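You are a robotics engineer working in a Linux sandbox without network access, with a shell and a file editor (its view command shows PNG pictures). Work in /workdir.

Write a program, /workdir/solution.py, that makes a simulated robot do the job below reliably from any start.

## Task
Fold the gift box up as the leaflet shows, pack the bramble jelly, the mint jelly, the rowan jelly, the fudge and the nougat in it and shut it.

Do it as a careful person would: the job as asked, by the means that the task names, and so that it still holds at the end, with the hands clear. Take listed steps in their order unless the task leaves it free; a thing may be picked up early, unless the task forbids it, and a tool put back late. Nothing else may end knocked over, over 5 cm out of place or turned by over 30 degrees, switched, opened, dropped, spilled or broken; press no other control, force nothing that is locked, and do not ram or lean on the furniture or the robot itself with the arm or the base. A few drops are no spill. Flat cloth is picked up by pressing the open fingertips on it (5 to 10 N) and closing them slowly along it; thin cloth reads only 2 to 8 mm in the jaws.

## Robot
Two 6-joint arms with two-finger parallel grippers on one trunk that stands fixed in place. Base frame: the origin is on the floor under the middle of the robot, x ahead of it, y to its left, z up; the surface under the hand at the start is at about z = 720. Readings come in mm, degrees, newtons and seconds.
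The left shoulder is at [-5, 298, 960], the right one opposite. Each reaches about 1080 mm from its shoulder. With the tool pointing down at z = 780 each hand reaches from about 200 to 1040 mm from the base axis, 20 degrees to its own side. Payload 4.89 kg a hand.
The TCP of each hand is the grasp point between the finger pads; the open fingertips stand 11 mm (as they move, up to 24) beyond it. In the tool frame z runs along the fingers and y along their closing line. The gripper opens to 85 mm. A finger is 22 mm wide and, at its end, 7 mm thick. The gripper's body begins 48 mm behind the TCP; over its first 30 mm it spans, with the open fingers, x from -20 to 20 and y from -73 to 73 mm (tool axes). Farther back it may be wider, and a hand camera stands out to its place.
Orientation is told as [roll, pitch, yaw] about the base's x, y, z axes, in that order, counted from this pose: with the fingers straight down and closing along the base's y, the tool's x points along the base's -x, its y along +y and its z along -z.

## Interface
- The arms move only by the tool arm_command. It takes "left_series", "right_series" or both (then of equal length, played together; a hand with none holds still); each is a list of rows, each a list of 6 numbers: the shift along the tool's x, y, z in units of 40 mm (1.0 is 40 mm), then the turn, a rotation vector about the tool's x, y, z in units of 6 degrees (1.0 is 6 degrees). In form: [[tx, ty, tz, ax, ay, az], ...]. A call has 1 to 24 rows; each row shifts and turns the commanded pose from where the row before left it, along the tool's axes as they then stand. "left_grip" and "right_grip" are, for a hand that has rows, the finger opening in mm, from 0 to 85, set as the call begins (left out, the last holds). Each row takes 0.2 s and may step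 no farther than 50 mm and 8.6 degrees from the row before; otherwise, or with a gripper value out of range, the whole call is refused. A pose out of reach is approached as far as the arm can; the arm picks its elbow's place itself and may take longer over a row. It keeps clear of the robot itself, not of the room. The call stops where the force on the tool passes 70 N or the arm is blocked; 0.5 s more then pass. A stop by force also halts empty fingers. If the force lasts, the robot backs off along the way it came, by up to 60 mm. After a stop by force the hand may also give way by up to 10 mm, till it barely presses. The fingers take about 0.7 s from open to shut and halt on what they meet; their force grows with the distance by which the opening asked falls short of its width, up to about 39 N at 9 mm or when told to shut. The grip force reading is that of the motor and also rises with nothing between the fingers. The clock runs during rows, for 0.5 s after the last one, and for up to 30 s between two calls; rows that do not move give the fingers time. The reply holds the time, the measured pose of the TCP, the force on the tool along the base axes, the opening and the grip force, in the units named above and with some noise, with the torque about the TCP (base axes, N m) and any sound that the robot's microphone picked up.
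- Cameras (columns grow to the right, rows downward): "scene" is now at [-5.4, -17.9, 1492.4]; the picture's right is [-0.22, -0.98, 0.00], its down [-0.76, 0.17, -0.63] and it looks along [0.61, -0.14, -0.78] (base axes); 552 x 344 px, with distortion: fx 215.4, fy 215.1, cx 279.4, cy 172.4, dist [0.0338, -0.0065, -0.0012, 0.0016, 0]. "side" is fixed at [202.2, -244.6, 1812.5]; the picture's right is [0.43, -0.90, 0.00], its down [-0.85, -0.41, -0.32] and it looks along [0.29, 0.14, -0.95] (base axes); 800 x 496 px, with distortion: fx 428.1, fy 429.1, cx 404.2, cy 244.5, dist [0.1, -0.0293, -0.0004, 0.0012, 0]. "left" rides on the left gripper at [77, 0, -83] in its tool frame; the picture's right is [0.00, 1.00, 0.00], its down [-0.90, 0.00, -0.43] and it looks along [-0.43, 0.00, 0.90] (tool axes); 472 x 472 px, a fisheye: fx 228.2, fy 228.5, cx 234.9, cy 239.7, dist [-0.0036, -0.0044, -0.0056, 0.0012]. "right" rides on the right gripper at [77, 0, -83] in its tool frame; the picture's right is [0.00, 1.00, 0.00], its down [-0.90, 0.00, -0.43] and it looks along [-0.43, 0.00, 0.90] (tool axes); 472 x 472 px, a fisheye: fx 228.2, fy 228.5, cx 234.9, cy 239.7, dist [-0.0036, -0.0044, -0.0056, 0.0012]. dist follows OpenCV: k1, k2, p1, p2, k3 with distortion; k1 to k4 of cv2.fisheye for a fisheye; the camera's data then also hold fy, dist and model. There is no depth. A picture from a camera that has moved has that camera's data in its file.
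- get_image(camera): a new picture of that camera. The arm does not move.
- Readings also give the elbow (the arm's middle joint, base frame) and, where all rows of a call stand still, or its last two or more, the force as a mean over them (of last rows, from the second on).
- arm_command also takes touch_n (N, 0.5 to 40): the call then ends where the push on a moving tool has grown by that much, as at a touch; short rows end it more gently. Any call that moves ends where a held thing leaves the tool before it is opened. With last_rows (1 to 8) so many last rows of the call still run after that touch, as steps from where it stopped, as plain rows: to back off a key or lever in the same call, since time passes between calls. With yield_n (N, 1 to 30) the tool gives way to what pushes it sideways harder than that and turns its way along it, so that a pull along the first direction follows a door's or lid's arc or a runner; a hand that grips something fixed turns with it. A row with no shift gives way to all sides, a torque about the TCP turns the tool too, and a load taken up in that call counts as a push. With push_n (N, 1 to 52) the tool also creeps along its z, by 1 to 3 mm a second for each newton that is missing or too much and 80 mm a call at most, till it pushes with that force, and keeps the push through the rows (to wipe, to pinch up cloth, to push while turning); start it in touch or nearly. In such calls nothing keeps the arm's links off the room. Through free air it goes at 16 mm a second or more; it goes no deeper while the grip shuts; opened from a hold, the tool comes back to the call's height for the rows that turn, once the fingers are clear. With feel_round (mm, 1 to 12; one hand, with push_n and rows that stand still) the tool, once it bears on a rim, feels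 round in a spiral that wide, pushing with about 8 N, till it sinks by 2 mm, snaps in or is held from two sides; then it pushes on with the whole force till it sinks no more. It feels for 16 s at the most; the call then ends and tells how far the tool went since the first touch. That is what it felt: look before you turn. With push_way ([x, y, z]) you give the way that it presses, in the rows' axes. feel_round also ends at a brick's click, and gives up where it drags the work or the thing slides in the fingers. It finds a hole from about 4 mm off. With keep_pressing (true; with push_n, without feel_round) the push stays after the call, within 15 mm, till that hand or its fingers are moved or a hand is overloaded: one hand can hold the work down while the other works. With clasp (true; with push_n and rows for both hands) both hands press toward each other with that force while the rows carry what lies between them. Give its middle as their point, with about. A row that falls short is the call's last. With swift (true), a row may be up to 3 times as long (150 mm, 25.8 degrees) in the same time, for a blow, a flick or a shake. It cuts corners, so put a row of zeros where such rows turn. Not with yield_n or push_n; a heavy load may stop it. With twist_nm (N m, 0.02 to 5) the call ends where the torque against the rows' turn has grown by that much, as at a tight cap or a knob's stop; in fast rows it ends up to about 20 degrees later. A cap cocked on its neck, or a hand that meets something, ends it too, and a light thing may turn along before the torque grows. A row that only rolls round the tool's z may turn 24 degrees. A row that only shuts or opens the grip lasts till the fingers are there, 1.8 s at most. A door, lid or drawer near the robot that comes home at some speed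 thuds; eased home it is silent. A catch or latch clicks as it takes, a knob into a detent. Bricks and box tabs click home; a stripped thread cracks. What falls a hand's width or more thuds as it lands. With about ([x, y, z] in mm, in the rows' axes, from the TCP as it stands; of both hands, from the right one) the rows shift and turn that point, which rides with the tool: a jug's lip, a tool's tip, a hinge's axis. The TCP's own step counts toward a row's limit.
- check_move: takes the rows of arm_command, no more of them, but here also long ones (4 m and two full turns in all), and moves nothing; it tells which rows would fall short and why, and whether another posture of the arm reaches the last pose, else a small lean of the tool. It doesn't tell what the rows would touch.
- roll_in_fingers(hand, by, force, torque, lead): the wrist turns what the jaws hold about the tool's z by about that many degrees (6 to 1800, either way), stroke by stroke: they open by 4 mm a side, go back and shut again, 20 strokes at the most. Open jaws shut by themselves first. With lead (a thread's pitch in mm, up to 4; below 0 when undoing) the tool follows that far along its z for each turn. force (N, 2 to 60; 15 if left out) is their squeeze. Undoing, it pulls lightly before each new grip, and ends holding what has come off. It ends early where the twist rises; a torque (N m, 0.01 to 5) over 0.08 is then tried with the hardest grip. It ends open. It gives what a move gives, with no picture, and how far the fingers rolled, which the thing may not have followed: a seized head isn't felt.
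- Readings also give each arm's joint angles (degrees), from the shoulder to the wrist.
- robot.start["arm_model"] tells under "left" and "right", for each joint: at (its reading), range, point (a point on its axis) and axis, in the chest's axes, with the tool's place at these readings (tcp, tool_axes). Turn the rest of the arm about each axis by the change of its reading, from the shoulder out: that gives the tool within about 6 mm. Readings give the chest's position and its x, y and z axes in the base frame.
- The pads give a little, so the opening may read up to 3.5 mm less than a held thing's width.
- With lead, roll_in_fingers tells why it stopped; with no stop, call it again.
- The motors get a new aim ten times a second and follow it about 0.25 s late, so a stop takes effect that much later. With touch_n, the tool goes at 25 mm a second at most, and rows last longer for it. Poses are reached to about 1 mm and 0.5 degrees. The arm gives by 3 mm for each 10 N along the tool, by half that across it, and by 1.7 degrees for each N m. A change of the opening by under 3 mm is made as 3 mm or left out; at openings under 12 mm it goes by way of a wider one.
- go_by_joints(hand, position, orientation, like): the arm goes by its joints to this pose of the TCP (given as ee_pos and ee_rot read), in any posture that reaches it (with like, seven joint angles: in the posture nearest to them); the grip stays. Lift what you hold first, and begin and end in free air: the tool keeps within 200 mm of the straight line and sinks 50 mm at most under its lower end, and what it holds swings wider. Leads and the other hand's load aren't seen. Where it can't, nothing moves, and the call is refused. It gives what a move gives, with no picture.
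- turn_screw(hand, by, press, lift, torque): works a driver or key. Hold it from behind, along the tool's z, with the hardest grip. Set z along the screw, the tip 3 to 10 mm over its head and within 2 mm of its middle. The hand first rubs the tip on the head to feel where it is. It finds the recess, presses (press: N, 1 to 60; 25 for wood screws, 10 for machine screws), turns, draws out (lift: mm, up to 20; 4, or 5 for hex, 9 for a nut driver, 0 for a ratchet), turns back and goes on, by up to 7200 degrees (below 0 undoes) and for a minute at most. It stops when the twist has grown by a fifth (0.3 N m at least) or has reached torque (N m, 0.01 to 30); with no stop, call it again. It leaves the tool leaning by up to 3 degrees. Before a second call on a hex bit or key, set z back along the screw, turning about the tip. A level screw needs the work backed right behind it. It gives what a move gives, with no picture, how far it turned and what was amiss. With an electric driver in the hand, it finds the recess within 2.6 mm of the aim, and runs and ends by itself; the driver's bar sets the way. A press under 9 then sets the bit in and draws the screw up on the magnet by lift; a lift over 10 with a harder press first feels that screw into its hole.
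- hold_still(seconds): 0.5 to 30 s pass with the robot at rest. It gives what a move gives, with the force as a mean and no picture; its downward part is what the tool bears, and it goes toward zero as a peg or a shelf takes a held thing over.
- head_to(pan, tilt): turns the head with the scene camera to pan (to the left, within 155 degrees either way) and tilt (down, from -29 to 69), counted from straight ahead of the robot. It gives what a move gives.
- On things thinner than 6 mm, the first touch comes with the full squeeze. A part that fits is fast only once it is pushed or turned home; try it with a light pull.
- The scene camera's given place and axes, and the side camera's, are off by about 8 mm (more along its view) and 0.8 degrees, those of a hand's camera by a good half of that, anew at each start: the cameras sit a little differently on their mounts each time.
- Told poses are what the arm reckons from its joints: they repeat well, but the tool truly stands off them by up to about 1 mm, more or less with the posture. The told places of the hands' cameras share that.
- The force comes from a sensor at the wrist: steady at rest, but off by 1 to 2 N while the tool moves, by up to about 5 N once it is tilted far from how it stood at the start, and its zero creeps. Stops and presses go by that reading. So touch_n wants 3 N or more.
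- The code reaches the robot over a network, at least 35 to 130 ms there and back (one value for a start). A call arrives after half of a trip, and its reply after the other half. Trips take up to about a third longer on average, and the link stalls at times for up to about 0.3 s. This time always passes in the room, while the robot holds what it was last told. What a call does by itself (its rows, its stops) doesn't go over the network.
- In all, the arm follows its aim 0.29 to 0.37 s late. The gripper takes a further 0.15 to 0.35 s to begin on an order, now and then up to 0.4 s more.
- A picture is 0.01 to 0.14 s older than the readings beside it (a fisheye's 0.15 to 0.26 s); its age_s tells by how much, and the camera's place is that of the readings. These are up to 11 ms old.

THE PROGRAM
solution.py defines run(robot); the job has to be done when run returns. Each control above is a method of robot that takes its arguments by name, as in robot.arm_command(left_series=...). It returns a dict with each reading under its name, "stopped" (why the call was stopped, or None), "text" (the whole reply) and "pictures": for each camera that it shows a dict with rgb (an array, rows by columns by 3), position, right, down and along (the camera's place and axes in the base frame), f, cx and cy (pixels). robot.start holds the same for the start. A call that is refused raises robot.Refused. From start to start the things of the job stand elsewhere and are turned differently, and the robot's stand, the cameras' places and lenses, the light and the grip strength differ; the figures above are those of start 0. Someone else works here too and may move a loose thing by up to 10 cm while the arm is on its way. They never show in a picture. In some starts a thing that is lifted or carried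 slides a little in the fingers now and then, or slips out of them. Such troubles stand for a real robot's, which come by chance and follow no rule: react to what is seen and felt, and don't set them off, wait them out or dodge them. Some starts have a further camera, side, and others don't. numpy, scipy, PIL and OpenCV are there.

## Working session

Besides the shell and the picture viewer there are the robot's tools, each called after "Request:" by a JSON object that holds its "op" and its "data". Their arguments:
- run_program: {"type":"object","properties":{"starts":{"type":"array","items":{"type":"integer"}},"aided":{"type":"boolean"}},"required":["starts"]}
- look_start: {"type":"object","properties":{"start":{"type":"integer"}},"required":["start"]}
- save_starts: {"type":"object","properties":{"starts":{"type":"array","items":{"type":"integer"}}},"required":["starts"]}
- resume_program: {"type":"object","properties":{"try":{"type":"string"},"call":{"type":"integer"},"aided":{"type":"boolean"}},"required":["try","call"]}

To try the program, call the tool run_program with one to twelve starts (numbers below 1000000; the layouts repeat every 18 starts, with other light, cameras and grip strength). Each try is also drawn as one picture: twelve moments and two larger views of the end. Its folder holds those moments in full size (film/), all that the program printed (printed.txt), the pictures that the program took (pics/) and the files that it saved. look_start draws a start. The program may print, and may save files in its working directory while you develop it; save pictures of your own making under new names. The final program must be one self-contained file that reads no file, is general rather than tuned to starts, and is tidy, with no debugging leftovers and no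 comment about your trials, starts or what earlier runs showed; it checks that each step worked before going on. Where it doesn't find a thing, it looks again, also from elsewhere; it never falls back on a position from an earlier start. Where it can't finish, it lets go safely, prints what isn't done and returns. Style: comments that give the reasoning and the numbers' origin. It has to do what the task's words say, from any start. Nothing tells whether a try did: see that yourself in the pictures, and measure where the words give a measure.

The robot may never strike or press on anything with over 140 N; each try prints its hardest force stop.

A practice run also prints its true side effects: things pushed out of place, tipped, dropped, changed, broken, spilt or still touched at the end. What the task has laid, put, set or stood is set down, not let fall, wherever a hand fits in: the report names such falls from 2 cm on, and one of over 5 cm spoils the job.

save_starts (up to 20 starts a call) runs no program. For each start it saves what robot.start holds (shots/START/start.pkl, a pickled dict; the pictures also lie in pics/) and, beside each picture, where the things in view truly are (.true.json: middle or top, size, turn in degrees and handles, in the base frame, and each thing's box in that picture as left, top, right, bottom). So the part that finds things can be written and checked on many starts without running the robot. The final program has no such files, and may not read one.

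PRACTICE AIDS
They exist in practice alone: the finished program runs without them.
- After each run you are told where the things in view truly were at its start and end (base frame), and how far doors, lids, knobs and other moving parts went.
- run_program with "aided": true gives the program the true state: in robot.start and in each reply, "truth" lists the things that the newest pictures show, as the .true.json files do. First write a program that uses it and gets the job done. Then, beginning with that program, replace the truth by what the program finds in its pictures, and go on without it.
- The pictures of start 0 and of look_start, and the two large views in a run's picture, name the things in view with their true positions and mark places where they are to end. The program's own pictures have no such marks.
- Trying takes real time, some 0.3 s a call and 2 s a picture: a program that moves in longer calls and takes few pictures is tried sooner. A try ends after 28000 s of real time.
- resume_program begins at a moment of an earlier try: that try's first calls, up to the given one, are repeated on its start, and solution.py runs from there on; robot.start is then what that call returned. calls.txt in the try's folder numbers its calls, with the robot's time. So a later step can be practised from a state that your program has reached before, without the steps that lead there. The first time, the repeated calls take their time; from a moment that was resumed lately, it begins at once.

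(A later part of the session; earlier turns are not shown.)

Request:
{"op": "run_program", "data": {"starts": [110,111,112,113,114,115,116,117,118,119], "aided": false}}

```text
start 110: the program ran to its end; ended at 1102 s after 593 calls; force stops 0; side effects: none; picture: runs/061_start110/film.png
truly, at the start (base frame, mm): gift box middle [683.0, 30.0, 721.0], turned -25.0 degrees; bramble jelly middle [578.0, -177.0, 741.0], turned 86.0 degrees; gift box inside top [684.0, 32.0, 723.0], turned -25.0 degrees; mint jelly middle [781.0, -275.0, 741.0], turned 36.0 degrees; rowan jelly middle [686.0, -231.0, 741.0], turned -153.0 degrees; fudge middle [645.0, 425.0, 732.0], turned -27.0 degrees; nougat middle [960.0, 438.0, 732.0], turned -96.0 degrees; gift box inner wall middle [612.0, -123.0, 721.0], turned to -0.0 degrees (shut 90.0, open 0.0); gift box left lid wing middle [676.0, 279.0, 721.0], turned to 0.0 degrees (shut 90.0, open 0.0); gift box wall top middle [624.0, -98.0, 721.0], turned to -0.0 degrees (shut 90.0, open 0.0); gift box front wall middle [636.0, -72.0, 721.0], turned to -0.0 degrees (shut 90.0, open 0.0); gift box lid flap middle [819.0, 322.0, 721.0], turned to 0.0 degrees (shut 90.0, open 0.0); gift box lid middle [776.0, 229.0, 721.0], turned to 0.0 degrees (shut 90.0, open 0.0); gift box left back ear middle [620.0, 183.0, 721.0], turned to 0.0 degrees (shut 90.0, open 0.0); gift box left front ear middle [525.0, -20.0, 721.0], turned to -0.0 degrees (shut 90.0, open 0.0); gift box right front ear middle [747.0, -123.0, 721.0], turned to -0.0 degrees (shut 90.0, open 0.0)
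truly, at the end (base frame, mm): gift box middle [714.0, -64.0, 721.0], turned -2.0 degrees; bramble jelly middle [661.0, -27.0, 744.0], turned 85.0 degrees; gift box inside top [714.0, -63.0, 723.0], turned -2.0 degrees; mint jelly middle [717.0, -27.0, 744.0], turned 34.0 degrees; rowan jelly middle [773.0, -29.0, 744.0], turned -156.0 degrees; fudge middle [680.0, -92.0, 735.0], turned -91.0 degrees; nougat middle [747.0, -95.0, 735.0], turned -92.0 degrees; gift box left front ear middle [645.0, -146.0, 747.0], turned to 89.6 degrees (shut 90.0, open 0.0); gift box wall top middle [712.0, -148.0, 772.0], turned to 92.8 degrees (shut 90.0, open 0.0); gift box left lid wing middle [623.0, -58.0, 753.0], turned to 92.0 degrees (shut 90.0, open 0.0); gift box left side middle [618.0, -61.0, 747.0], turned to 89.6 degrees (shut 90.0, open 0.0); gift box lid flap middle [712.0, -139.0, 752.0], turned to 87.4 degrees (shut 90.0, open 0.0); gift box right back ear middle [785.0, 17.0, 747.0], turned to 89.4 degrees (shut 90.0, open 0.0); gift box back wall middle [717.0, 23.0, 747.0], turned to 87.5 degrees (shut 90.0, open 0.0); gift box front wall middle [712.0, -151.0, 747.0], turned to 89.5 degrees (shut 90.0, open 0.0); gift box inner wall middle [712.0, -144.0, 747.0], turned to 86.4 degrees (shut 90.0, open 0.0)
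truly, parts that move: gift box inner wall turns from 90 (shut) to 0 (open) degrees: -0 at the start, -0 to 109.1 on the way, 86.4 at the end; gift box left lid wing turns from 90 (shut) to 0 (open) degrees: 0 at the start, 0 to 154.8 on the way, 92 at the end; gift box wall top turns from 90 (shut) to 0 (open) degrees: -0 at the start, -0 to 96.7 on the way, 92.8 at the end; gift box front wall turns from 90 (shut) to 0 (open) degrees: -0 at the start, -0 to 96 on the way, 89.5 at the end; gift box lid flap turns from 90 (shut) to 0 (open) degrees: 0 at the start, 0 to 134.1 on the way, 87.4 at the end; gift box lid turns from 90 (shut) to 0 (open) degrees: 0 at the start, -2.4 to 92.3 on the way, 92.2 at the end; gift box left back ear turns from 90 (shut) to 0 (open) degrees: 0 at the start, -2.2 to 148.8 on the way, 88.2 at the end; gift box left front ear turns from 90 (shut) to 0 (open) degrees: -0 at the start, -2.2 to 138 on the way, 89.6 at the end
The box is folded, packed and shut.

start 111: the program ran to its end; ended at 1008 s after 528 calls; force stops 0; side effects: none; picture: runs/061_start111/film.png
truly, at the start (base frame, mm): gift box middle [715.0, -112.0, 721.0], turned 4.0 degrees; bramble jelly middle [668.0, -356.0, 741.0], turned -120.0 degrees; gift box inside top [715.0, -110.0, 723.0], turned 4.0 degrees; mint jelly middle [856.0, -330.0, 741.0], turned -174.0 degrees; rowan jelly middle [767.0, -396.0, 741.0], turned 10.0 degrees; fudge middle [610.0, 391.0, 732.0], turned -85.0 degrees; nougat middle [587.0, 277.0, 732.0], turned 139.0 degrees; gift box left front ear middle [602.0, -233.0, 721.0], turned to -0.0 degrees (shut 90.0, open 0.0); gift box inner wall middle [728.0, -281.0, 721.0], turned to -0.0 degrees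 (shut 90.0, open 0.0); gift box wall top middle [726.0, -253.0, 721.0], turned to -0.0 degrees (shut 90.0, open 0.0); gift box front wall middle [724.0, -224.0, 721.0], turned to -0.0 degrees (shut 90.0, open 0.0); gift box left side middle [594.0, -121.0, 721.0], turned to 0.0 degrees (shut 90.0, open 0.0); gift box left lid wing middle [588.0, 102.0, 721.0], turned to 0.0 degrees (shut 90.0, open 0.0); gift box lid flap middle [692.0, 209.0, 721.0], turned to 0.0 degrees (shut 90.0, open 0.0); gift box left back ear middle [586.0, -9.0, 721.0], turned to 0.0 degrees (shut 90.0, open 0.0); gift box lid middle [700.0, 107.0, 721.0], turned to 0.0 degrees (shut 90.0, open 0.0)
truly, at the end (base frame, mm): gift box middle [711.0, -126.0, 721.0], turned 0.0 degrees; bramble jelly middle [656.0, -90.0, 744.0], turned -120.0 degrees; gift box inside top [711.0, -125.0, 723.0], turned 0.0 degrees; mint jelly middle [712.0, -89.0, 744.0], turned -174.0 degrees; rowan jelly middle [769.0, -90.0, 744.0], turned 11.0 degrees; fudge middle [676.0, -157.0, 735.0], turned -90.0 degrees; nougat middle [742.0, -158.0, 735.0], turned 90.0 degrees; gift box left front ear middle [644.0, -210.0, 747.0], turned to 89.6 degrees (shut 90.0, open 0.0); gift box wall top middle [711.0, -210.0, 772.0], turned to 93.3 degrees (shut 90.0, open 0.0); gift box left lid wing middle [619.0, -123.0, 753.0], turned to 90.9 degrees (shut 90.0, open 0.0); gift box left side middle [614.0, -127.0, 747.0], turned to 89.7 degrees (shut 90.0, open 0.0); gift box right back ear middle [778.0, -42.0, 747.0], turned to 89.4 degrees (shut 90.0, open 0.0); gift box lid flap middle [711.0, -201.0, 751.0], turned to 87.1 degrees (shut 90.0, open 0.0); gift box back wall middle [710.0, -39.0, 747.0], turned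 to 87.5 degrees (shut 90.0, open 0.0); gift box front wall middle [711.0, -213.0, 747.0], turned to 89.5 degrees (shut 90.0, open 0.0); gift box inner wall middle [711.0, -206.0, 747.0], turned to 85.9 degrees (shut 90.0, open 0.0)
truly, parts that move: gift box left front ear turns from 90 (shut) to 0 (open) degrees: -0 at the start, -1.6 to 136.5 on the way, 89.6 at the end; gift box inner wall turns from 90 (shut) to 0 (open) degrees: -0 at the start, -0 to 108.9 on the way, 85.9 at the end; gift box wall top turns from 90 (shut) to 0 (open) degrees: -0 at the start, -0 to 96.9 on the way, 93.3 at the end; gift box front wall turns from 90 (shut) to 0 (open) degrees: -0 at the start, -0 to 95.9 on the way, 89.5 at the end; gift box left side turns from 90 (shut) to 0 (open) degrees: 0 at the start, 0 to 135.1 on the way, 89.7 at the end; gift box left lid wing turns from 90 (shut) to 0 (open) degrees: 0 at the start, 0 to 153.1 on the way, 90.9 at the end; gift box lid flap turns from 90 (shut) to 0 (open) degrees: 0 at the start, 0 to 134.2 on the way, 87.1 at the end; gift box left back ear turns from 90 (shut) to 0 (open) degrees: 0 at the start, -1.6 to 149.3 on the way, 88.5 at the end
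The box is folded, packed and shut.

start 112: the program ran to its end; ended at 1131 s after 609 calls; force stops 0; side effects: none; picture: runs/061_start112/film.png
truly, at the start (base frame, mm): gift box middle [756.0, 79.0, 721.0], turned 28.0 degrees; bramble jelly middle [683.0, -218.0, 741.0], turned 133.0 degrees; gift box inside top [755.0, 81.0, 723.0], turned 28.0 degrees; mint jelly middle [634.0, -147.0, 741.0], turned 102.0 degrees; rowan jelly middle [956.0, -177.0, 741.0], turned 61.0 degrees; fudge middle [807.0, 467.0, 732.0], turned -3.0 degrees; nougat middle [1008.0, 534.0, 732.0], turned -124.0 degrees; gift box left lid wing middle [552.0, 222.0, 721.0], turned to 0.0 degrees (shut 90.0, open 0.0); gift box lid flap middle [603.0, 362.0, 721.0], turned to 0.0 degrees (shut 90.0, open 0.0); gift box lid middle [652.0, 272.0, 721.0], turned to -0.0 degrees (shut 90.0, open 0.0); gift box left back ear middle [596.0, 120.0, 721.0], turned to 0.0 degrees (shut 90.0, open 0.0); gift box back wall middle [703.0, 178.0, 721.0], turned to -0.0 degrees (shut 90.0, open 0.0); gift box left front ear middle [703.0, -78.0, 721.0], turned to -0.0 degrees (shut 90.0, open 0.0); gift box right lid wing middle [749.0, 328.0, 721.0], turned to 0.0 degrees (shut 90.0, open 0.0); gift box left side middle [649.0, 21.0, 721.0], turned to 0.0 degrees (shut 90.0, open 0.0); gift box right back ear middle [810.0, 236.0, 721.0], turned to 0.0 degrees (shut 90.0, open 0.0)
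truly, at the end (base frame, mm): gift box middle [738.0, -104.0, 721.0], turned 0.0 degrees; bramble jelly middle [684.0, -68.0, 744.0], turned 133.0 degrees; gift box inside top [738.0, -102.0, 723.0], turned 0.0 degrees; mint jelly middle [740.0, -67.0, 744.0], turned 103.0 degrees; rowan jelly middle [798.0, -67.0, 744.0], turned 61.0 degrees; fudge middle [706.0, -131.0, 735.0], turned 89.0 degrees; nougat middle [768.0, -131.0, 735.0], turned -90.0 degrees; gift box left front ear middle [670.0, -187.0, 747.0], turned to 89.6 degrees (shut 90.0, open 0.0); gift box wall top middle [737.0, -188.0, 772.0], turned to 93.4 degrees (shut 90.0, open 0.0); gift box left lid wing middle [646.0, -100.0, 752.0], turned to 90.8 degrees (shut 90.0, open 0.0); gift box left side middle [641.0, -103.0, 747.0], turned to 89.7 degrees (shut 90.0, open 0.0); gift box right back ear middle [806.0, -21.0, 747.0], turned to 89.4 degrees (shut 90.0, open 0.0); gift box back wall middle [738.0, -16.0, 747.0], turned to 87.6 degrees (shut 90.0, open 0.0); gift box lid flap middle [737.0, -179.0, 750.0], turned to 86.7 degrees (shut 90.0, open 0.0); gift box front wall middle [737.0, -191.0, 747.0], turned to 89.5 degrees (shut 90.0, open 0.0); gift box inner wall middle [737.0, -184.0, 747.0], turned to 85.8 degrees (shut 90.0, open 0.0)
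truly, parts that move: gift box left lid wing turns from 90 (shut) to 0 (open) degrees: 0 at the start, 0 to 153 on the way, 90.8 at the end; gift box lid flap turns from 90 (shut) to 0 (open) degrees: 0 at the start, 0 to 135.9 on the way, 86.7 at the end; gift box lid turns from 90 (shut) to 0 (open) degrees: -0 at the start, -1.9 to 93 on the way, 93 at the end; gift box left back ear turns from 90 (shut) to 0 (open) degrees: 0 at the start, -3.6 to 150.2 on the way, 88.4 at the end; gift box back wall turns from 90 (shut) to 0 (open) degrees: -0 at the start, -0.2 to 87.6 on the way, 87.6 at the end; gift box left front ear turns from 90 (shut) to 0 (open) degrees: -0 at the start, -3.6 to 143 on the way, 89.6 at the end; gift box right lid wing turns from 90 (shut) to 0 (open) degrees: 0 at the start, 0 to 151.9 on the way, 90.2 at the end; gift box left side turns from 90 (shut) to 0 (open) degrees: 0 at the start, 0 to 136.3 on the way, 89.7 at the end
The box is folded, packed and shut.

start 113: the program ran to its end; ended at 1073 s after 594 calls; force stops 0; side effects: none; picture: runs/061_start113/film.png
truly, at the start (base frame, mm): gift box middle [651.0, -85.0, 721.0], turned -16.0 degrees; bramble jelly middle [534.0, -313.0, 741.0], turned -77.0 degrees; gift box inside top [651.0, -83.0, 723.0], turned -16.0 degrees; mint jelly middle [660.0, -321.0, 741.0], turned -140.0 degrees; rowan jelly middle [729.0, -427.0, 741.0], turned -149.0 degrees; fudge middle [750.0, 505.0, 732.0], turned 84.0 degrees; nougat middle [727.0, 339.0, 732.0], turned 2.0 degrees; gift box lid flap middle [740.0, 224.0, 721.0], turned to 0.0 degrees (shut 90.0, open 0.0); gift box left lid wing middle [605.0, 160.0, 721.0], turned to 0.0 degrees (shut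 90.0, open 0.0); gift box lid middle [712.0, 126.0, 721.0], turned to 0.0 degrees (shut 90.0, open 0.0); gift box left back ear middle [565.0, 56.0, 721.0], turned to 0.0 degrees (shut 90.0, open 0.0); gift box back wall middle [682.0, 23.0, 721.0], turned to -0.0 degrees (shut 90.0, open 0.0); gift box right lid wing middle [820.0, 98.0, 721.0], turned to 0.0 degrees (shut 90.0, open 0.0); gift box left front ear middle [502.0, -159.0, 721.0], turned to -0.0 degrees (shut 90.0, open 0.0); gift box inner wall middle [604.0, -248.0, 721.0], turned to -0.0 degrees (shut 90.0, open 0.0); gift box wall top middle [611.0, -221.0, 721.0], turned to -0.0 degrees (shut 90.0, open 0.0)
truly, at the end (base frame, mm): gift box middle [659.0, -83.0, 721.0], turned -1.0 degrees; bramble jelly middle [604.0, -45.0, 744.0], turned -77.0 degrees; gift box inside top [659.0, -81.0, 723.0], turned -1.0 degrees; mint jelly middle [662.0, -45.0, 744.0], turned -140.0 degrees; rowan jelly middle [718.0, -46.0, 744.0], turned -150.0 degrees; nougat middle [690.0, -108.0, 735.0], turned 89.0 degrees; gift box left front ear middle [590.0, -165.0, 747.0], turned to 89.6 degrees (shut 90.0, open 0.0); gift box wall top middle [657.0, -166.0, 772.0], turned to 93.5 degrees (shut 90.0, open 0.0); gift box left lid wing middle [568.0, -77.0, 752.0], turned to 91.9 degrees (shut 90.0, open 0.0); gift box left side middle [562.0, -81.0, 747.0], turned to 89.7 degrees (shut 90.0, open 0.0); gift box right back ear middle [729.0, -1.0, 747.0], turned to 89.4 degrees (shut 90.0, open 0.0); gift box lid flap middle [657.0, -158.0, 751.0], turned to 87.0 degrees (shut 90.0, open 0.0); gift box back wall middle [661.0, 5.0, 747.0], turned to 87.5 degrees (shut 90.0, open 0.0); gift box front wall middle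 [657.0, -170.0, 747.0], turned to 89.5 degrees (shut 90.0, open 0.0); gift box inner wall middle [657.0, -163.0, 747.0], turned to 85.7 degrees (shut 90.0, open 0.0); gift box lid middle [659.0, -76.0, 772.0], turned to 92.7 degrees (shut 90.0, open 0.0)
truly, parts that move: gift box lid flap turns from 90 (shut) to 0 (open) degrees: 0 at the start, 0 to 132.8 on the way, 87 at the end; gift box left lid wing turns from 90 (shut) to 0 (open) degrees: 0 at the start, 0 to 154.7 on the way, 91.9 at the end; gift box lid turns from 90 (shut) to 0 (open) degrees: 0 at the start, -1.7 to 92.7 on the way, 92.7 at the end; gift box left back ear turns from 90 (shut) to 0 (open) degrees: 0 at the start, -3 to 150.2 on the way, 89.1 at the end; gift box back wall turns from 90 (shut) to 0 (open) degrees: -0 at the start, -0.1 to 87.5 on the way, 87.5 at the end; gift box right lid wing turns from 90 (shut) to 0 (open) degrees: 0 at the start, 0 to 156.5 on the way, 93 at the end; gift box left front ear turns from 90 (shut) to 0 (open) degrees: -0 at the start, -3 to 141.4 on the way, 89.6 at the end; gift box inner wall turns from 90 (shut) to 0 (open) degrees: -0 at the start, -0 to 108.8 on the way, 85.7 at the end
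Trying to fold up the sides: the nougat is not in the fingers.
The box is folded, packed and shut.

start 114: the program ran to its end; ended at 1076 s after 581 calls; force stops 0; side effects: none; picture: runs/061_start114/film.png
truly, at the start (base frame, mm): gift box middle [799.0, -60.0, 721.0], turned -8.0 degrees; bramble jelly middle [639.0, -256.0, 741.0], turned 76.0 degrees; gift box inside top [800.0, -58.0, 723.0], turned -8.0 degrees; mint jelly middle [701.0, -352.0, 741.0], turned -115.0 degrees; rowan jelly middle [740.0, -453.0, 741.0], turned -149.0 degrees; fudge middle [775.0, 403.0, 732.0], turned -109.0 degrees; nougat middle [899.0, 429.0, 732.0], turned 29.0 degrees; gift box left front ear middle [662.0, -153.0, 721.0], turned to -0.0 degrees (shut 90.0, open 0.0); gift box inner wall middle [774.0, -228.0, 721.0], turned to -0.0 degrees (shut 90.0, open 0.0); gift box left back ear middle [695.0, 68.0, 721.0], turned to 0.0 degrees (shut 90.0, open 0.0); gift box wall top middle [779.0, -200.0, 721.0], turned to -0.0 degrees (shut 90.0, open 0.0); gift box left lid wing middle [721.0, 177.0, 721.0], turned to 0.0 degrees (shut 90.0, open 0.0); gift box front wall middle [783.0, -171.0, 721.0], turned to -0.0 degrees (shut 90.0, open 0.0); gift box left side middle [678.0, -42.0, 721.0], turned to 0.0 degrees (shut 90.0, open 0.0); gift box back wall middle [816.0, 51.0, 721.0], turned to -0.0 degrees (shut 90.0, open 0.0); gift box lid middle [832.0, 157.0, 721.0], turned to 0.0 degrees (shut 90.0, open 0.0)
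truly, at the end (base frame, mm): gift box middle [742.0, -103.0, 721.0], turned 0.0 degrees; bramble jelly middle [686.0, -66.0, 744.0], turned 75.0 degrees; gift box inside top [742.0, -102.0, 723.0], turned 0.0 degrees; mint jelly middle [743.0, -64.0, 744.0], turned -115.0 degrees; rowan jelly middle [800.0, -64.0, 744.0], turned -149.0 degrees; fudge middle [710.0, -130.0, 735.0], turned -89.0 degrees; nougat middle [776.0, -131.0, 735.0], turned 90.0 degrees; gift box left front ear middle [675.0, -187.0, 747.0], turned to 89.6 degrees (shut 90.0, open 0.0); gift box wall top middle [742.0, -187.0, 772.0], turned to 92.7 degrees (shut 90.0, open 0.0); gift box left lid wing middle [650.0, -100.0, 754.0], turned to 91.3 degrees (shut 90.0, open 0.0); gift box left side middle [645.0, -104.0, 747.0], turned to 89.6 degrees (shut 90.0, open 0.0); gift box lid flap middle [742.0, -179.0, 753.0], turned to 87.7 degrees (shut 90.0, open 0.0); gift box front wall middle [742.0, -190.0, 747.0], turned to 89.5 degrees (shut 90.0, open 0.0); gift box right back ear middle [809.0, -19.0, 747.0], turned to 89.4 degrees (shut 90.0, open 0.0); gift box inner wall middle [742.0, -183.0, 747.0], turned to 86.4 degrees (shut 90.0, open 0.0); gift box back wall middle [741.0, -16.0, 747.0], turned to 87.5 degrees (shut 90.0, open 0.0)
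truly, parts that move: gift box left front ear turns from 90 (shut) to 0 (open) degrees: -0 at the start, -4 to 142.2 on the way, 89.6 at the end; gift box inner wall turns from 90 (shut) to 0 (open) degrees: -0 at the start, -0 to 109.3 on the way, 86.4 at the end; gift box left back ear turns from 90 (shut) to 0 (open) degrees: 0 at the start, -4 to 146.1 on the way, 86.4 at the end; gift box wall top turns from 90 (shut) to 0 (open) degrees: -0 at the start, -0 to 94.6 on the way, 92.7 at the end; gift box left lid wing turns from 90 (shut) to 0 (open) degrees: 0 at the start, 0 to 153.8 on the way, 91.3 at the end; gift box front wall turns from 90 (shut) to 0 (open) degrees: -0 at the start, -0 to 95.4 on the way, 89.5 at the end; gift box left side turns from 90 (shut) to 0 (open) degrees: 0 at the start, 0 to 136.5 on the way, 89.6 at the end; gift box back wall turns from 90 (shut) to 0 (open) degrees: -0 at the start, -0.1 to 87.5 on the way, 87.5 at the end
Trying to pack the rowan jelly: the rowan jelly is not in the fingers.
The box is folded, packed and shut.

start 115: the program ran to its end; ended at 1024 s after 544 calls; force stops 0; side effects: none; picture: runs/061_start115/film.png
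truly, at the start (base frame, mm): gift box middle [748.0, -156.0, 721.0], turned 24.0 degrees; bramble jelly middle [621.0, -339.0, 741.0], turned 102.0 degrees; gift box inside top [747.0, -155.0, 723.0], turned 24.0 degrees; mint jelly middle [781.0, -437.0, 741.0], turned 7.0 degrees; rowan jelly middle [851.0, -392.0, 741.0], turned 159.0 degrees; fudge middle [779.0, 364.0, 732.0], turned -37.0 degrees; nougat middle [898.0, 295.0, 732.0], turned -10.0 degrees; gift box lid flap middle [618.0, 138.0, 721.0], turned to 0.0 degrees (shut 90.0, open 0.0); gift box lid middle [659.0, 45.0, 721.0], turned to -0.0 degrees (shut 90.0, open 0.0); gift box right lid wing middle [760.0, 93.0, 721.0], turned to 0.0 degrees (shut 90.0, open 0.0); gift box left lid wing middle [555.0, 2.0, 721.0], turned to 0.0 degrees (shut 90.0, open 0.0); gift box back wall middle [702.0, -53.0, 721.0], turned to -0.0 degrees (shut 90.0, open 0.0); gift box right back ear middle [814.0, -5.0, 721.0], turned to 0.0 degrees (shut 90.0, open 0.0); gift box left front ear middle [681.0, -308.0, 721.0], turned to -0.0 degrees (shut 90.0, open 0.0); gift box left side middle [636.0, -205.0, 721.0], turned to 0.0 degrees (shut 90.0, open 0.0); gift box left back ear middle [591.0, -103.0, 721.0], turned to 0.0 degrees (shut 90.0, open 0.0)
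truly, at the end (base frame, mm): gift box middle [737.0, -108.0, 721.0], turned 0.0 degrees; bramble jelly middle [681.0, -73.0, 744.0], turned 105.0 degrees; gift box inside top [737.0, -107.0, 723.0], turned 0.0 degrees; mint jelly middle [739.0, -72.0, 744.0], turned 8.0 degrees; rowan jelly middle [796.0, -72.0, 744.0], turned 159.0 degrees; fudge middle [704.0, -139.0, 735.0], turned -90.0 degrees; nougat middle [770.0, -140.0, 735.0], turned -90.0 degrees; gift box left front ear middle [669.0, -191.0, 747.0], turned to 89.6 degrees (shut 90.0, open 0.0); gift box wall top middle [737.0, -192.0, 772.0], turned to 93.2 degrees (shut 90.0, open 0.0); gift box left lid wing middle [646.0, -104.0, 754.0], turned to 91.3 degrees (shut 90.0, open 0.0); gift box left side middle [641.0, -108.0, 747.0], turned to 89.7 degrees (shut 90.0, open 0.0); gift box lid flap middle [737.0, -183.0, 753.0], turned to 87.7 degrees (shut 90.0, open 0.0); gift box right back ear middle [806.0, -25.0, 747.0], turned to 89.4 degrees (shut 90.0, open 0.0); gift box back wall middle [738.0, -20.0, 747.0], turned to 87.5 degrees (shut 90.0, open 0.0); gift box front wall middle [737.0, -195.0, 747.0], turned to 89.5 degrees (shut 90.0, open 0.0); gift box inner wall middle [737.0, -188.0, 747.0], turned to 86.0 degrees (shut 90.0, open 0.0)
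truly, parts that move: gift box lid flap turns from 90 (shut) to 0 (open) degrees: 0 at the start, 0 to 137.1 on the way, 87.7 at the end; gift box lid turns from 90 (shut) to 0 (open) degrees: -0 at the start, -2 to 92.1 on the way, 91.9 at the end; gift box right lid wing turns from 90 (shut) to 0 (open) degrees: 0 at the start, 0 to 153.9 on the way, 91.4 at the end; gift box left lid wing turns from 90 (shut) to 0 (open) degrees: 0 at the start, 0 to 153.7 on the way, 91.3 at the end; gift box back wall turns from 90 (shut) to 0 (open) degrees: -0 at the start, -0.1 to 87.5 on the way, 87.5 at the end; gift box right back ear turns from 90 (shut) to 0 (open) degrees: 0 at the start, -2 to 146.2 on the way, 89.4 at the end; gift box left front ear turns from 90 (shut) to 0 (open) degrees: -0 at the start, -2.4 to 137.6 on the way, 89.6 at the end; gift box left side turns from 90 (shut) to 0 (open) degrees: 0 at the start, 0 to 135.6 on the way, 89.7 at the end
Trying to fold in the front ears: the left front ear does not stay folded.
The box is folded, packed and shut.

start 116: the program ran to its end; ended at 1578 s after 857 calls; force stops 0; side effects: none; picture: runs/061_start116/film.png
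truly, at the start (base frame, mm): gift box middle [681.0, -118.0, 721.0], turned 4.0 degrees; bramble jelly middle [603.0, -516.0, 741.0], turned 145.0 degrees; gift box inside top [681.0, -117.0, 723.0], turned 4.0 degrees; mint jelly middle [887.0, -340.0, 741.0], turned -55.0 degrees; rowan jelly middle [692.0, -399.0, 741.0], turned -157.0 degrees; fudge middle [920.0, 265.0, 732.0], turned -22.0 degrees; nougat middle [756.0, 344.0, 732.0], turned 180.0 degrees; gift box left lid wing middle [555.0, 97.0, 721.0], turned to 0.0 degrees (shut 90.0, open 0.0); gift box lid middle [667.0, 100.0, 721.0], turned to 0.0 degrees (shut 90.0, open 0.0); gift box lid flap middle [661.0, 203.0, 721.0], turned to 0.0 degrees (shut 90.0, open 0.0); gift box left back ear middle [552.0, -14.0, 721.0], turned to 0.0 degrees (shut 90.0, open 0.0); gift box inner wall middle [691.0, -288.0, 721.0], turned to -0.0 degrees (shut 90.0, open 0.0); gift box left front ear middle [566.0, -238.0, 721.0], turned to -0.0 degrees (shut 90.0, open 0.0); gift box wall top middle [690.0, -259.0, 721.0], turned to -0.0 degrees (shut 90.0, open 0.0); gift box back wall middle [674.0, -6.0, 721.0], turned to -0.0 degrees (shut 90.0, open 0.0); gift box front wall middle [688.0, -230.0, 721.0], turned to -0.0 degrees (shut 90.0, open 0.0)
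truly, at the end (base frame, mm): gift box middle [724.0, -121.0, 721.0], turned -7.0 degrees; bramble jelly middle [675.0, -77.0, 744.0], turned 138.0 degrees; gift box inside top [724.0, -119.0, 723.0], turned -7.0 degrees; mint jelly middle [727.0, -81.0, 744.0], turned -61.0 degrees; rowan jelly middle [786.0, -92.0, 744.0], turned -164.0 degrees; fudge middle [688.0, -148.0, 735.0], turned -97.0 degrees; nougat middle [753.0, -152.0, 735.0], turned -97.0 degrees; gift box left front ear middle [647.0, -196.0, 747.0], turned to 89.6 degrees (shut 90.0, open 0.0); gift box wall top middle [714.0, -204.0, 772.0], turned to 92.0 degrees (shut 90.0, open 0.0); gift box left lid wing middle [634.0, -107.0, 753.0], turned to 91.5 degrees (shut 90.0, open 0.0); gift box left side middle [628.0, -110.0, 747.0], turned to 89.5 degrees (shut 90.0, open 0.0); gift box lid flap middle [715.0, -196.0, 753.0], turned to 87.7 degrees (shut 90.0, open 0.0); gift box right back ear middle [802.0, -46.0, 747.0], turned to 89.4 degrees (shut 90.0, open 0.0); gift box back wall middle [734.0, -34.0, 747.0], turned to 87.5 degrees (shut 90.0, open 0.0); gift box front wall middle [714.0, -207.0, 747.0], turned to 89.4 degrees (shut 90.0, open 0.0); gift box inner wall middle [715.0, -200.0, 747.0], turned to 87.2 degrees (shut 90.0, open 0.0)
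truly, parts that move: gift box left lid wing turns from 90 (shut) to 0 (open) degrees: 0 at the start, 0 to 154.2 on the way, 91.5 at the end; gift box lid turns from 90 (shut) to 0 (open) degrees: 0 at the start, -2.8 to 92 on the way, 91.9 at the end; gift box lid flap turns from 90 (shut) to 0 (open) degrees: 0 at the start, 0 to 135.7 on the way, 87.7 at the end; gift box left back ear turns from 90 (shut) to 0 (open) degrees: 0 at the start, -4.8 to 148.8 on the way, 88.2 at the end; gift box inner wall turns from 90 (shut) to 0 (open) degrees: -0 at the start, -0 to 109.1 on the way, 87.2 at the end; gift box left front ear turns from 90 (shut) to 0 (open) degrees: -0 at the start, -4.8 to 138.2 on the way, 89.6 at the end; gift box wall top turns from 90 (shut) to 0 (open) degrees: -0 at the start, -0 to 96.1 on the way, 92 at the end; gift box back wall turns from 90 (shut) to 0 (open) degrees: -0 at the start, -0.2 to 87.5 on the way, 87.5 at the end
Trying to fold up the sides: the box does not look as it should.
Trying to pack the mint jelly: the mint jelly is no longer where it was.
Trying to pack the mint jelly: the mint jelly is not in the fingers.
Trying to pack the mint jelly: the mint jelly is not in the fingers.
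Trying to pack the mint jelly: the holding hand found nothing to press on.
Trying to pack the mint jelly: the mint jelly is not in the fingers.
Trying to shut the lid: the box does not look as it should.
Trying to shut the lid: the box does not look as it should.
Trying to shut the lid: the box does not look as it should.
Trying to shut the lid: the box does not look as it should.
The box is folded, packed and shut.

start 117: the program ran to its end; ended at 1073 s after 602 calls; force stops 0; side effects: none; picture: runs/061_start117/film.png
truly, at the start (base frame, mm): gift box middle [770.0, 81.0, 721.0], turned 5.0 degrees; bramble jelly middle [736.0, -249.0, 741.0], turned 6.0 degrees; gift box inside top [770.0, 83.0, 723.0], turned 5.0 degrees; mint jelly middle [776.0, -421.0, 741.0], turned 12.0 degrees; rowan jelly middle [974.0, -219.0, 741.0], turned 171.0 degrees; fudge middle [724.0, 503.0, 732.0], turned -142.0 degrees; nougat middle [847.0, 489.0, 732.0], turned 38.0 degrees; gift box left back ear middle [639.0, 183.0, 721.0], turned to 0.0 degrees (shut 90.0, open 0.0); gift box left lid wing middle [641.0, 294.0, 721.0], turned to 0.0 degrees (shut 90.0, open 0.0); gift box left side middle [648.0, 71.0, 721.0], turned to 0.0 degrees (shut 90.0, open 0.0); gift box back wall middle [761.0, 193.0, 721.0], turned to -0.0 degrees (shut 90.0, open 0.0); gift box lid middle [752.0, 300.0, 721.0], turned to 0.0 degrees (shut 90.0, open 0.0); gift box left front ear middle [657.0, -41.0, 721.0], turned to -0.0 degrees (shut 90.0, open 0.0); gift box lid flap middle [744.0, 402.0, 721.0], turned to 0.0 degrees (shut 90.0, open 0.0); gift box inner wall middle [784.0, -88.0, 721.0], turned to -0.0 degrees (shut 90.0, open 0.0); gift box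 wall top middle [781.0, -60.0, 721.0], turned to -0.0 degrees (shut 90.0, open 0.0)
truly, at the end (base frame, mm): gift box middle [735.0, -105.0, 721.0], turned 0.0 degrees; bramble jelly middle [678.0, -68.0, 744.0], turned 8.0 degrees; gift box inside top [735.0, -104.0, 723.0], turned 0.0 degrees; mint jelly middle [735.0, -67.0, 744.0], turned 15.0 degrees; rowan jelly middle [793.0, -67.0, 744.0], turned 170.0 degrees; fudge middle [705.0, -133.0, 735.0], turned -90.0 degrees; nougat middle [769.0, -133.0, 735.0], turned 90.0 degrees; gift box left front ear middle [667.0, -189.0, 747.0], turned to 89.6 degrees (shut 90.0, open 0.0); gift box wall top middle [735.0, -189.0, 772.0], turned to 93.3 degrees (shut 90.0, open 0.0); gift box left lid wing middle [644.0, -101.0, 753.0], turned to 91.5 degrees (shut 90.0, open 0.0); gift box left side middle [638.0, -105.0, 747.0], turned to 89.7 degrees (shut 90.0, open 0.0); gift box lid flap middle [735.0, -181.0, 752.0], turned to 87.5 degrees (shut 90.0, open 0.0); gift box right back ear middle [804.0, -22.0, 747.0], turned to 89.4 degrees (shut 90.0, open 0.0); gift box back wall middle [735.0, -18.0, 747.0], turned to 87.5 degrees (shut 90.0, open 0.0); gift box front wall middle [735.0, -192.0, 747.0], turned to 89.5 degrees (shut 90.0, open 0.0); gift box inner wall middle [735.0, -185.0, 747.0], turned to 85.9 degrees (shut 90.0, open 0.0)
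truly, parts that move: gift box left back ear turns from 90 (shut) to 0 (open) degrees: 0 at the start, -3.4 to 147.1 on the way, 87 at the end; gift box left lid wing turns from 90 (shut) to 0 (open) degrees: 0 at the start, 0 to 154.2 on the way, 91.5 at the end; gift box left side turns from 90 (shut) to 0 (open) degrees: 0 at the start, 0 to 136.2 on the way, 89.7 at the end; gift box back wall turns from 90 (shut) to 0 (open) degrees: -0 at the start, -0.1 to 87.5 on the way, 87.5 at the end; gift box lid turns from 90 (shut) to 0 (open) degrees: 0 at the start, -1.7 to 92.1 on the way, 92.1 at the end; gift box left front ear turns from 90 (shut) to 0 (open) degrees: -0 at the start, -3.4 to 138.7 on the way, 89.6 at the end; gift box lid flap turns from 90 (shut) to 0 (open) degrees: 0 at the start, 0 to 136.3 on the way, 87.5 at the end; gift box inner wall turns from 90 (shut) to 0 (open) degrees: -0 at the start, -0 to 109.1 on the way, 85.9 at the end
Trying to pack the bramble jelly: the bramble jelly is not in the fingers.
The box is folded, packed and shut.

start 118: the program ran to its end; ended at 1035 s after 541 calls; force stops 0; side effects: none; picture: runs/061_start118/film.png
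truly, at the start (base frame, mm): gift box middle [667.0, -80.0, 721.0], turned 27.0 degrees; bramble jelly middle [592.0, -433.0, 741.0], turned 179.0 degrees; gift box inside top [666.0, -78.0, 723.0], turned 27.0 degrees; mint jelly middle [729.0, -502.0, 741.0], turned 74.0 degrees; rowan jelly middle [513.0, -271.0, 741.0], turned 109.0 degrees; fudge middle [655.0, 289.0, 732.0], turned -168.0 degrees; nougat middle [887.0, 341.0, 732.0], turned 138.0 degrees; gift box lid middle [568.0, 116.0, 721.0], turned to -0.0 degrees (shut 90.0, open 0.0); gift box lid flap middle [522.0, 207.0, 721.0], turned to 0.0 degrees (shut 90.0, open 0.0); gift box left lid wing middle [467.0, 69.0, 721.0], turned to 0.0 degrees (shut 90.0, open 0.0); gift box right lid wing middle [666.0, 169.0, 721.0], turned to 0.0 degrees (shut 90.0, open 0.0); gift box back wall middle [616.0, 20.0, 721.0], turned to -0.0 degrees (shut 90.0, open 0.0); gift box left back ear middle [507.0, -35.0, 721.0], turned to 0.0 degrees (shut 90.0, open 0.0); gift box right back ear middle [725.0, 75.0, 721.0], turned to 0.0 degrees (shut 90.0, open 0.0); gift box left front ear middle [608.0, -235.0, 721.0], turned to -0.0 degrees (shut 90.0, open 0.0); gift box inner wall middle [743.0, -231.0, 721.0], turned to -0.0 degrees (shut 90.0, open 0.0)
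truly, at the end (base frame, mm): gift box middle [668.0, -83.0, 721.0], turned 0.0 degrees; bramble jelly middle [614.0, -47.0, 744.0], turned 179.0 degrees; gift box inside top [668.0, -81.0, 723.0], turned 0.0 degrees; mint jelly middle [668.0, -46.0, 744.0], turned 75.0 degrees; rowan jelly middle [728.0, -44.0, 744.0], turned 110.0 degrees; fudge middle [637.0, -110.0, 735.0], turned -90.0 degrees; nougat middle [702.0, -114.0, 735.0], turned 90.0 degrees; gift box left front ear middle [601.0, -167.0, 747.0], turned to 89.6 degrees (shut 90.0, open 0.0); gift box wall top middle [669.0, -166.0, 772.0], turned to 91.4 degrees (shut 90.0, open 0.0); gift box left lid wing middle [577.0, -80.0, 753.0], turned to 91.9 degrees (shut 90.0, open 0.0); gift box left side middle [572.0, -83.0, 747.0], turned to 89.5 degrees (shut 90.0, open 0.0); gift box lid flap middle [669.0, -158.0, 753.0], turned to 87.6 degrees (shut 90.0, open 0.0); gift box front wall middle [669.0, -170.0, 747.0], turned to 89.4 degrees (shut 90.0, open 0.0); gift box inner wall middle [669.0, -163.0, 747.0], turned to 87.8 degrees (shut 90.0, open 0.0); gift box right back ear middle [736.0, 1.0, 747.0], turned to 89.4 degrees (shut 90.0, open 0.0); gift box back wall middle [668.0, 5.0, 747.0], turned to 87.5 degrees (shut 90.0, open 0.0)
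truly, parts that move: gift box lid turns from 90 (shut) to 0 (open) degrees: -0 at the start, -1.6 to 92.3 on the way, 92 at the end; gift box lid flap turns from 90 (shut) to 0 (open) degrees: 0 at the start, 0 to 136 on the way, 87.6 at the end; gift box left lid wing turns from 90 (shut) to 0 (open) degrees: 0 at the start, 0 to 154.6 on the way, 91.9 at the end; gift box right lid wing turns from 90 (shut) to 0 (open) degrees: 0 at the start, 0 to 154.1 on the way, 91.5 at the end; gift box back wall turns from 90 (shut) to 0 (open) degrees: -0 at the start, -0.2 to 87.5 on the way, 87.5 at the end; gift box left back ear turns from 90 (shut) to 0 (open) degrees: 0 at the start, -3.8 to 146.3 on the way, 86.5 at the end; gift box right back ear turns from 90 (shut) to 0 (open) degrees: 0 at the start, -1.6 to 148.3 on the way, 89.4 at the end; gift box left front ear turns from 90 (shut) to 0 (open) degrees: -0 at the start, -3.8 to 140 on the way, 89.6 at the end
The box is folded, packed and shut.

start 119: the program ran to its end; ended at 971 s after 535 calls; force stops 0; side effects: none; picture: runs/061_start119/film.png
truly, at the start (base frame, mm): gift box middle [630.0, -29.0, 721.0], turned 32.0 degrees; bramble jelly middle [634.0, -435.0, 741.0], turned 129.0 degrees; gift box inside top [629.0, -28.0, 723.0], turned 32.0 degrees; mint jelly middle [882.0, -152.0, 741.0], turned -57.0 degrees; rowan jelly middle [786.0, -330.0, 741.0], turned -51.0 degrees; fudge middle [788.0, 468.0, 732.0], turned -179.0 degrees; nougat middle [582.0, 485.0, 732.0], turned 58.0 degrees; gift box left front ear middle [586.0, -189.0, 721.0], turned to -0.0 degrees (shut 90.0, open 0.0); gift box left side middle [526.0, -94.0, 721.0], turned to 0.0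 degrees (shut 90.0, open 0.0); gift box wall top middle [705.0, -149.0, 721.0], turned to -0.0 degrees (shut 90.0, open 0.0); gift box front wall middle [690.0, -124.0, 721.0], turned to -0.0 degrees (shut 90.0, open 0.0); gift box inner wall middle [720.0, -173.0, 721.0], turned to -0.0 degrees (shut 90.0, open 0.0); gift box right lid wing middle [607.0, 219.0, 721.0], turned to 0.0 degrees (shut 90.0, open 0.0); gift box left back ear middle [467.0, 1.0, 721.0], turned to 0.0 degrees (shut 90.0, open 0.0); gift box right back ear middle [674.0, 130.0, 721.0], turned to 0.0 degrees (shut 90.0, open 0.0); gift box right front ear middle [793.0, -60.0, 721.0], turned to -0.0 degrees (shut 90.0, open 0.0)
truly, at the end (base frame, mm): gift box middle [613.0, -38.0, 721.0], turned 1.0 degrees; gift box inside top [613.0, -37.0, 723.0], turned 1.0 degrees; mint jelly middle [613.0, -1.0, 744.0], turned -56.0 degrees; rowan jelly middle [670.0, 0.0, 744.0], turned -50.0 degrees; fudge middle [581.0, -67.0, 735.0], turned -88.0 degrees; nougat middle [647.0, -68.0, 735.0], turned 91.0 degrees; gift box left front ear middle [548.0, -123.0, 747.0], turned to 89.6 degrees (shut 90.0, open 0.0); gift box wall top middle [615.0, -122.0, 772.0], turned to 92.4 degrees (shut 90.0, open 0.0); gift box left lid wing middle [522.0, -36.0, 752.0], turned to 91.6 degrees (shut 90.0, open 0.0); gift box left side middle [517.0, -40.0, 747.0], turned to 89.6 degrees (shut 90.0, open 0.0); gift box right back ear middle [680.0, 47.0, 747.0], turned to 89.4 degrees (shut 90.0, open 0.0); gift box lid flap middle [615.0, -113.0, 749.0], turned to 86.6 degrees (shut 90.0, open 0.0); gift box back wall middle [611.0, 49.0, 747.0], turned to 87.6 degrees (shut 90.0, open 0.0); gift box front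 wall middle [615.0, -125.0, 747.0], turned to 89.5 degrees (shut 90.0, open 0.0); gift box inner wall middle [615.0, -118.0, 747.0], turned to 86.8 degrees (shut 90.0, open 0.0); gift box lid middle [613.0, -31.0, 771.0], turned to 93.1 degrees (shut 90.0, open 0.0)
truly, parts that move: gift box left front ear turns from 90 (shut) to 0 (open) degrees: -0 at the start, -2 to 137.4 on the way, 89.6 at the end; gift box left side turns from 90 (shut) to 0 (open) degrees: 0 at the start, 0 to 135.4 on the way, 89.6 at the end; gift box wall top turns from 90 (shut) to 0 (open) degrees: -0 at the start, -0 to 96.5 on the way, 92.4 at the end; gift box front wall turns from 90 (shut) to 0 (open) degrees: -0 at the start, -0 to 95.8 on the way, 89.5 at the end; gift box inner wall turns from 90 (shut) to 0 (open) degrees: -0 at the start, -0 to 109.1 on the way, 86.8 at the end; gift box right lid wing turns from 90 (shut) to 0 (open) degrees: 0 at the start, 0 to 152.3 on the way, 90.4 at the end; gift box left back ear turns from 90 (shut) to 0 (open) degrees: 0 at the start, -2 to 147.4 on the way, 87.4 at the end; gift box right back ear turns from 90 (shut) to 0 (open) degrees: 0 at the start, -1.4 to 147.9 on the way, 89.4 at the end
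The box is folded, packed and shut.
```

```bash
cd /workdir && ls runs/061_start116 runs/061_start116/film && ls runs/061_start116/pics | wc -l && cat dev/m.py && head -c 1500 runs/061_start116/calls.txt
```

```text
runs/061_start116:
calls.txt
film
film.png
pics
printed.txt
solution.py

runs/061_start116/film:
00_0s.png
01_55s.png
02_95s.png
03_160s.png
04_250s.png
05_356s.png
06_550s.png
07_721s.png
08_897s.png
09_1111s.png
10_1297s.png
11_1578s.png
388
import sys, cv2, numpy as np, glob
# usage: m.py run n[:x0,y0,x1,y1] ... -> pics/a.png
d = sorted(glob.glob("/workdir/runs/%s" % (sys.argv[1] + "*" * ("_" not in sys.argv[1]))))[-1] if sys.argv[1] != '-' else sorted(glob.glob('/workdir/runs/*'))[-1]
H = 472; ims = []
for a in sys.argv[2:]:
    n, *c = a.split(':')
    fs = sorted(glob.glob(d+'/pics/*.png'))
    f = fs[int(n)] if n[0] == '-' else [x for x in fs if x.split('/')[-1].startswith(n)][0]
    im = cv2.imread(f)
    if c: x0,y0,x1,y1 = map(int, c[0].split(',')); im = im[y0:y1, x0:x1]
    im = cv2.resize(im, (int(im.shape[1]*H/im.shape[0]), H), interpolation=cv2.INTER_CUBIC)
    cv2.putText(im, f.split('/')[-1][:-4], (4,16), 0, .5, (0,255,255), 1); ims.append(im)
rows = [[]]
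for im in ims:
    if sum(i.shape[1] for i in rows[-1]) + im.shape[1] > 1500: rows.append([])
    rows[-1].append(im)
rows = [np.hstack(r) for r in rows if r]; W = max(r.shape[1] for r in rows)
cv2.imwrite('/workdir/pics/a.png', np.vstack([np.pad(r, ((0,0),(0,W-r.shape[1]),(0,0))) for r in rows]))
1 1.0 s arm_command
2 3.3 s arm_command
3 4.5 s hold_still
4 4.6 s get_image
5 4.7 s get_image
6 6.9 s arm_command
7 8.0 s hold_still
8 8.1 s get_image
9 8.3 s get_image
10 16.5 s arm_command
11 17.6 s hold_still
12 17.7 s get_image
13 17.8 s get_image
14 20.9 s arm_command
15 22.0 s hold_still
16 22.1 s get_image
17 22.3 s get_image
18 25.3 s arm_command
19 26.4 s hold_still
20 26.5 s get_image
21 26.6 s get_image
22 29.4 s arm_command
23 30.6 s hold_still
24 30.7 s get_image
25 30.8 s get_image
26 33.6 s arm_command
27 34.7 s hold_still
28 34.8 s get_image
29 35.0 s get_image
30 43.3 s arm_command
31 44.7 s arm_command
32 45.8 s hold_still
33 45.9 s get_image
34 46.0 s get_image
35 47.7 s arm_command
36 48.7 s arm_command
37 49.8 s hold_still
38 49.9 s get_image
39 50.0 s get_image
40 51.9 s arm_command
41 55.2 s arm_command
42 56.8 s arm_command
43 57.7 s arm_command
44 59.4 s arm_command
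45 62.7 s arm_command
46 64.2 s arm_command
47 65.4 s hold_still
48 65.5 s get_image
49 65.6 s get_image
50 69.1 s arm_command
51 70.4 s hold_still
52 70.5 s get_image
53 70.6 s get_image
54 72.3 s arm_command
55 73.9 s arm_command
56 75.0 s hold_still
57 75.1 s get_image
58 75.2 s get_image
59 78.7 s arm_command
60 82.0 s arm_command
61 84.2 s arm_command
62 85.2 s arm_command
63 86.3 s hold_still
64 86.4 s get_image
65 86.5 s get_image
66 89.7 s arm_command
67 94.0 s arm_command
68 95.3 s arm_command
69 97.5 s arm_command
70 99.9 s arm_command
71 101.9 s arm_command
72 107.3 s arm_comma
```

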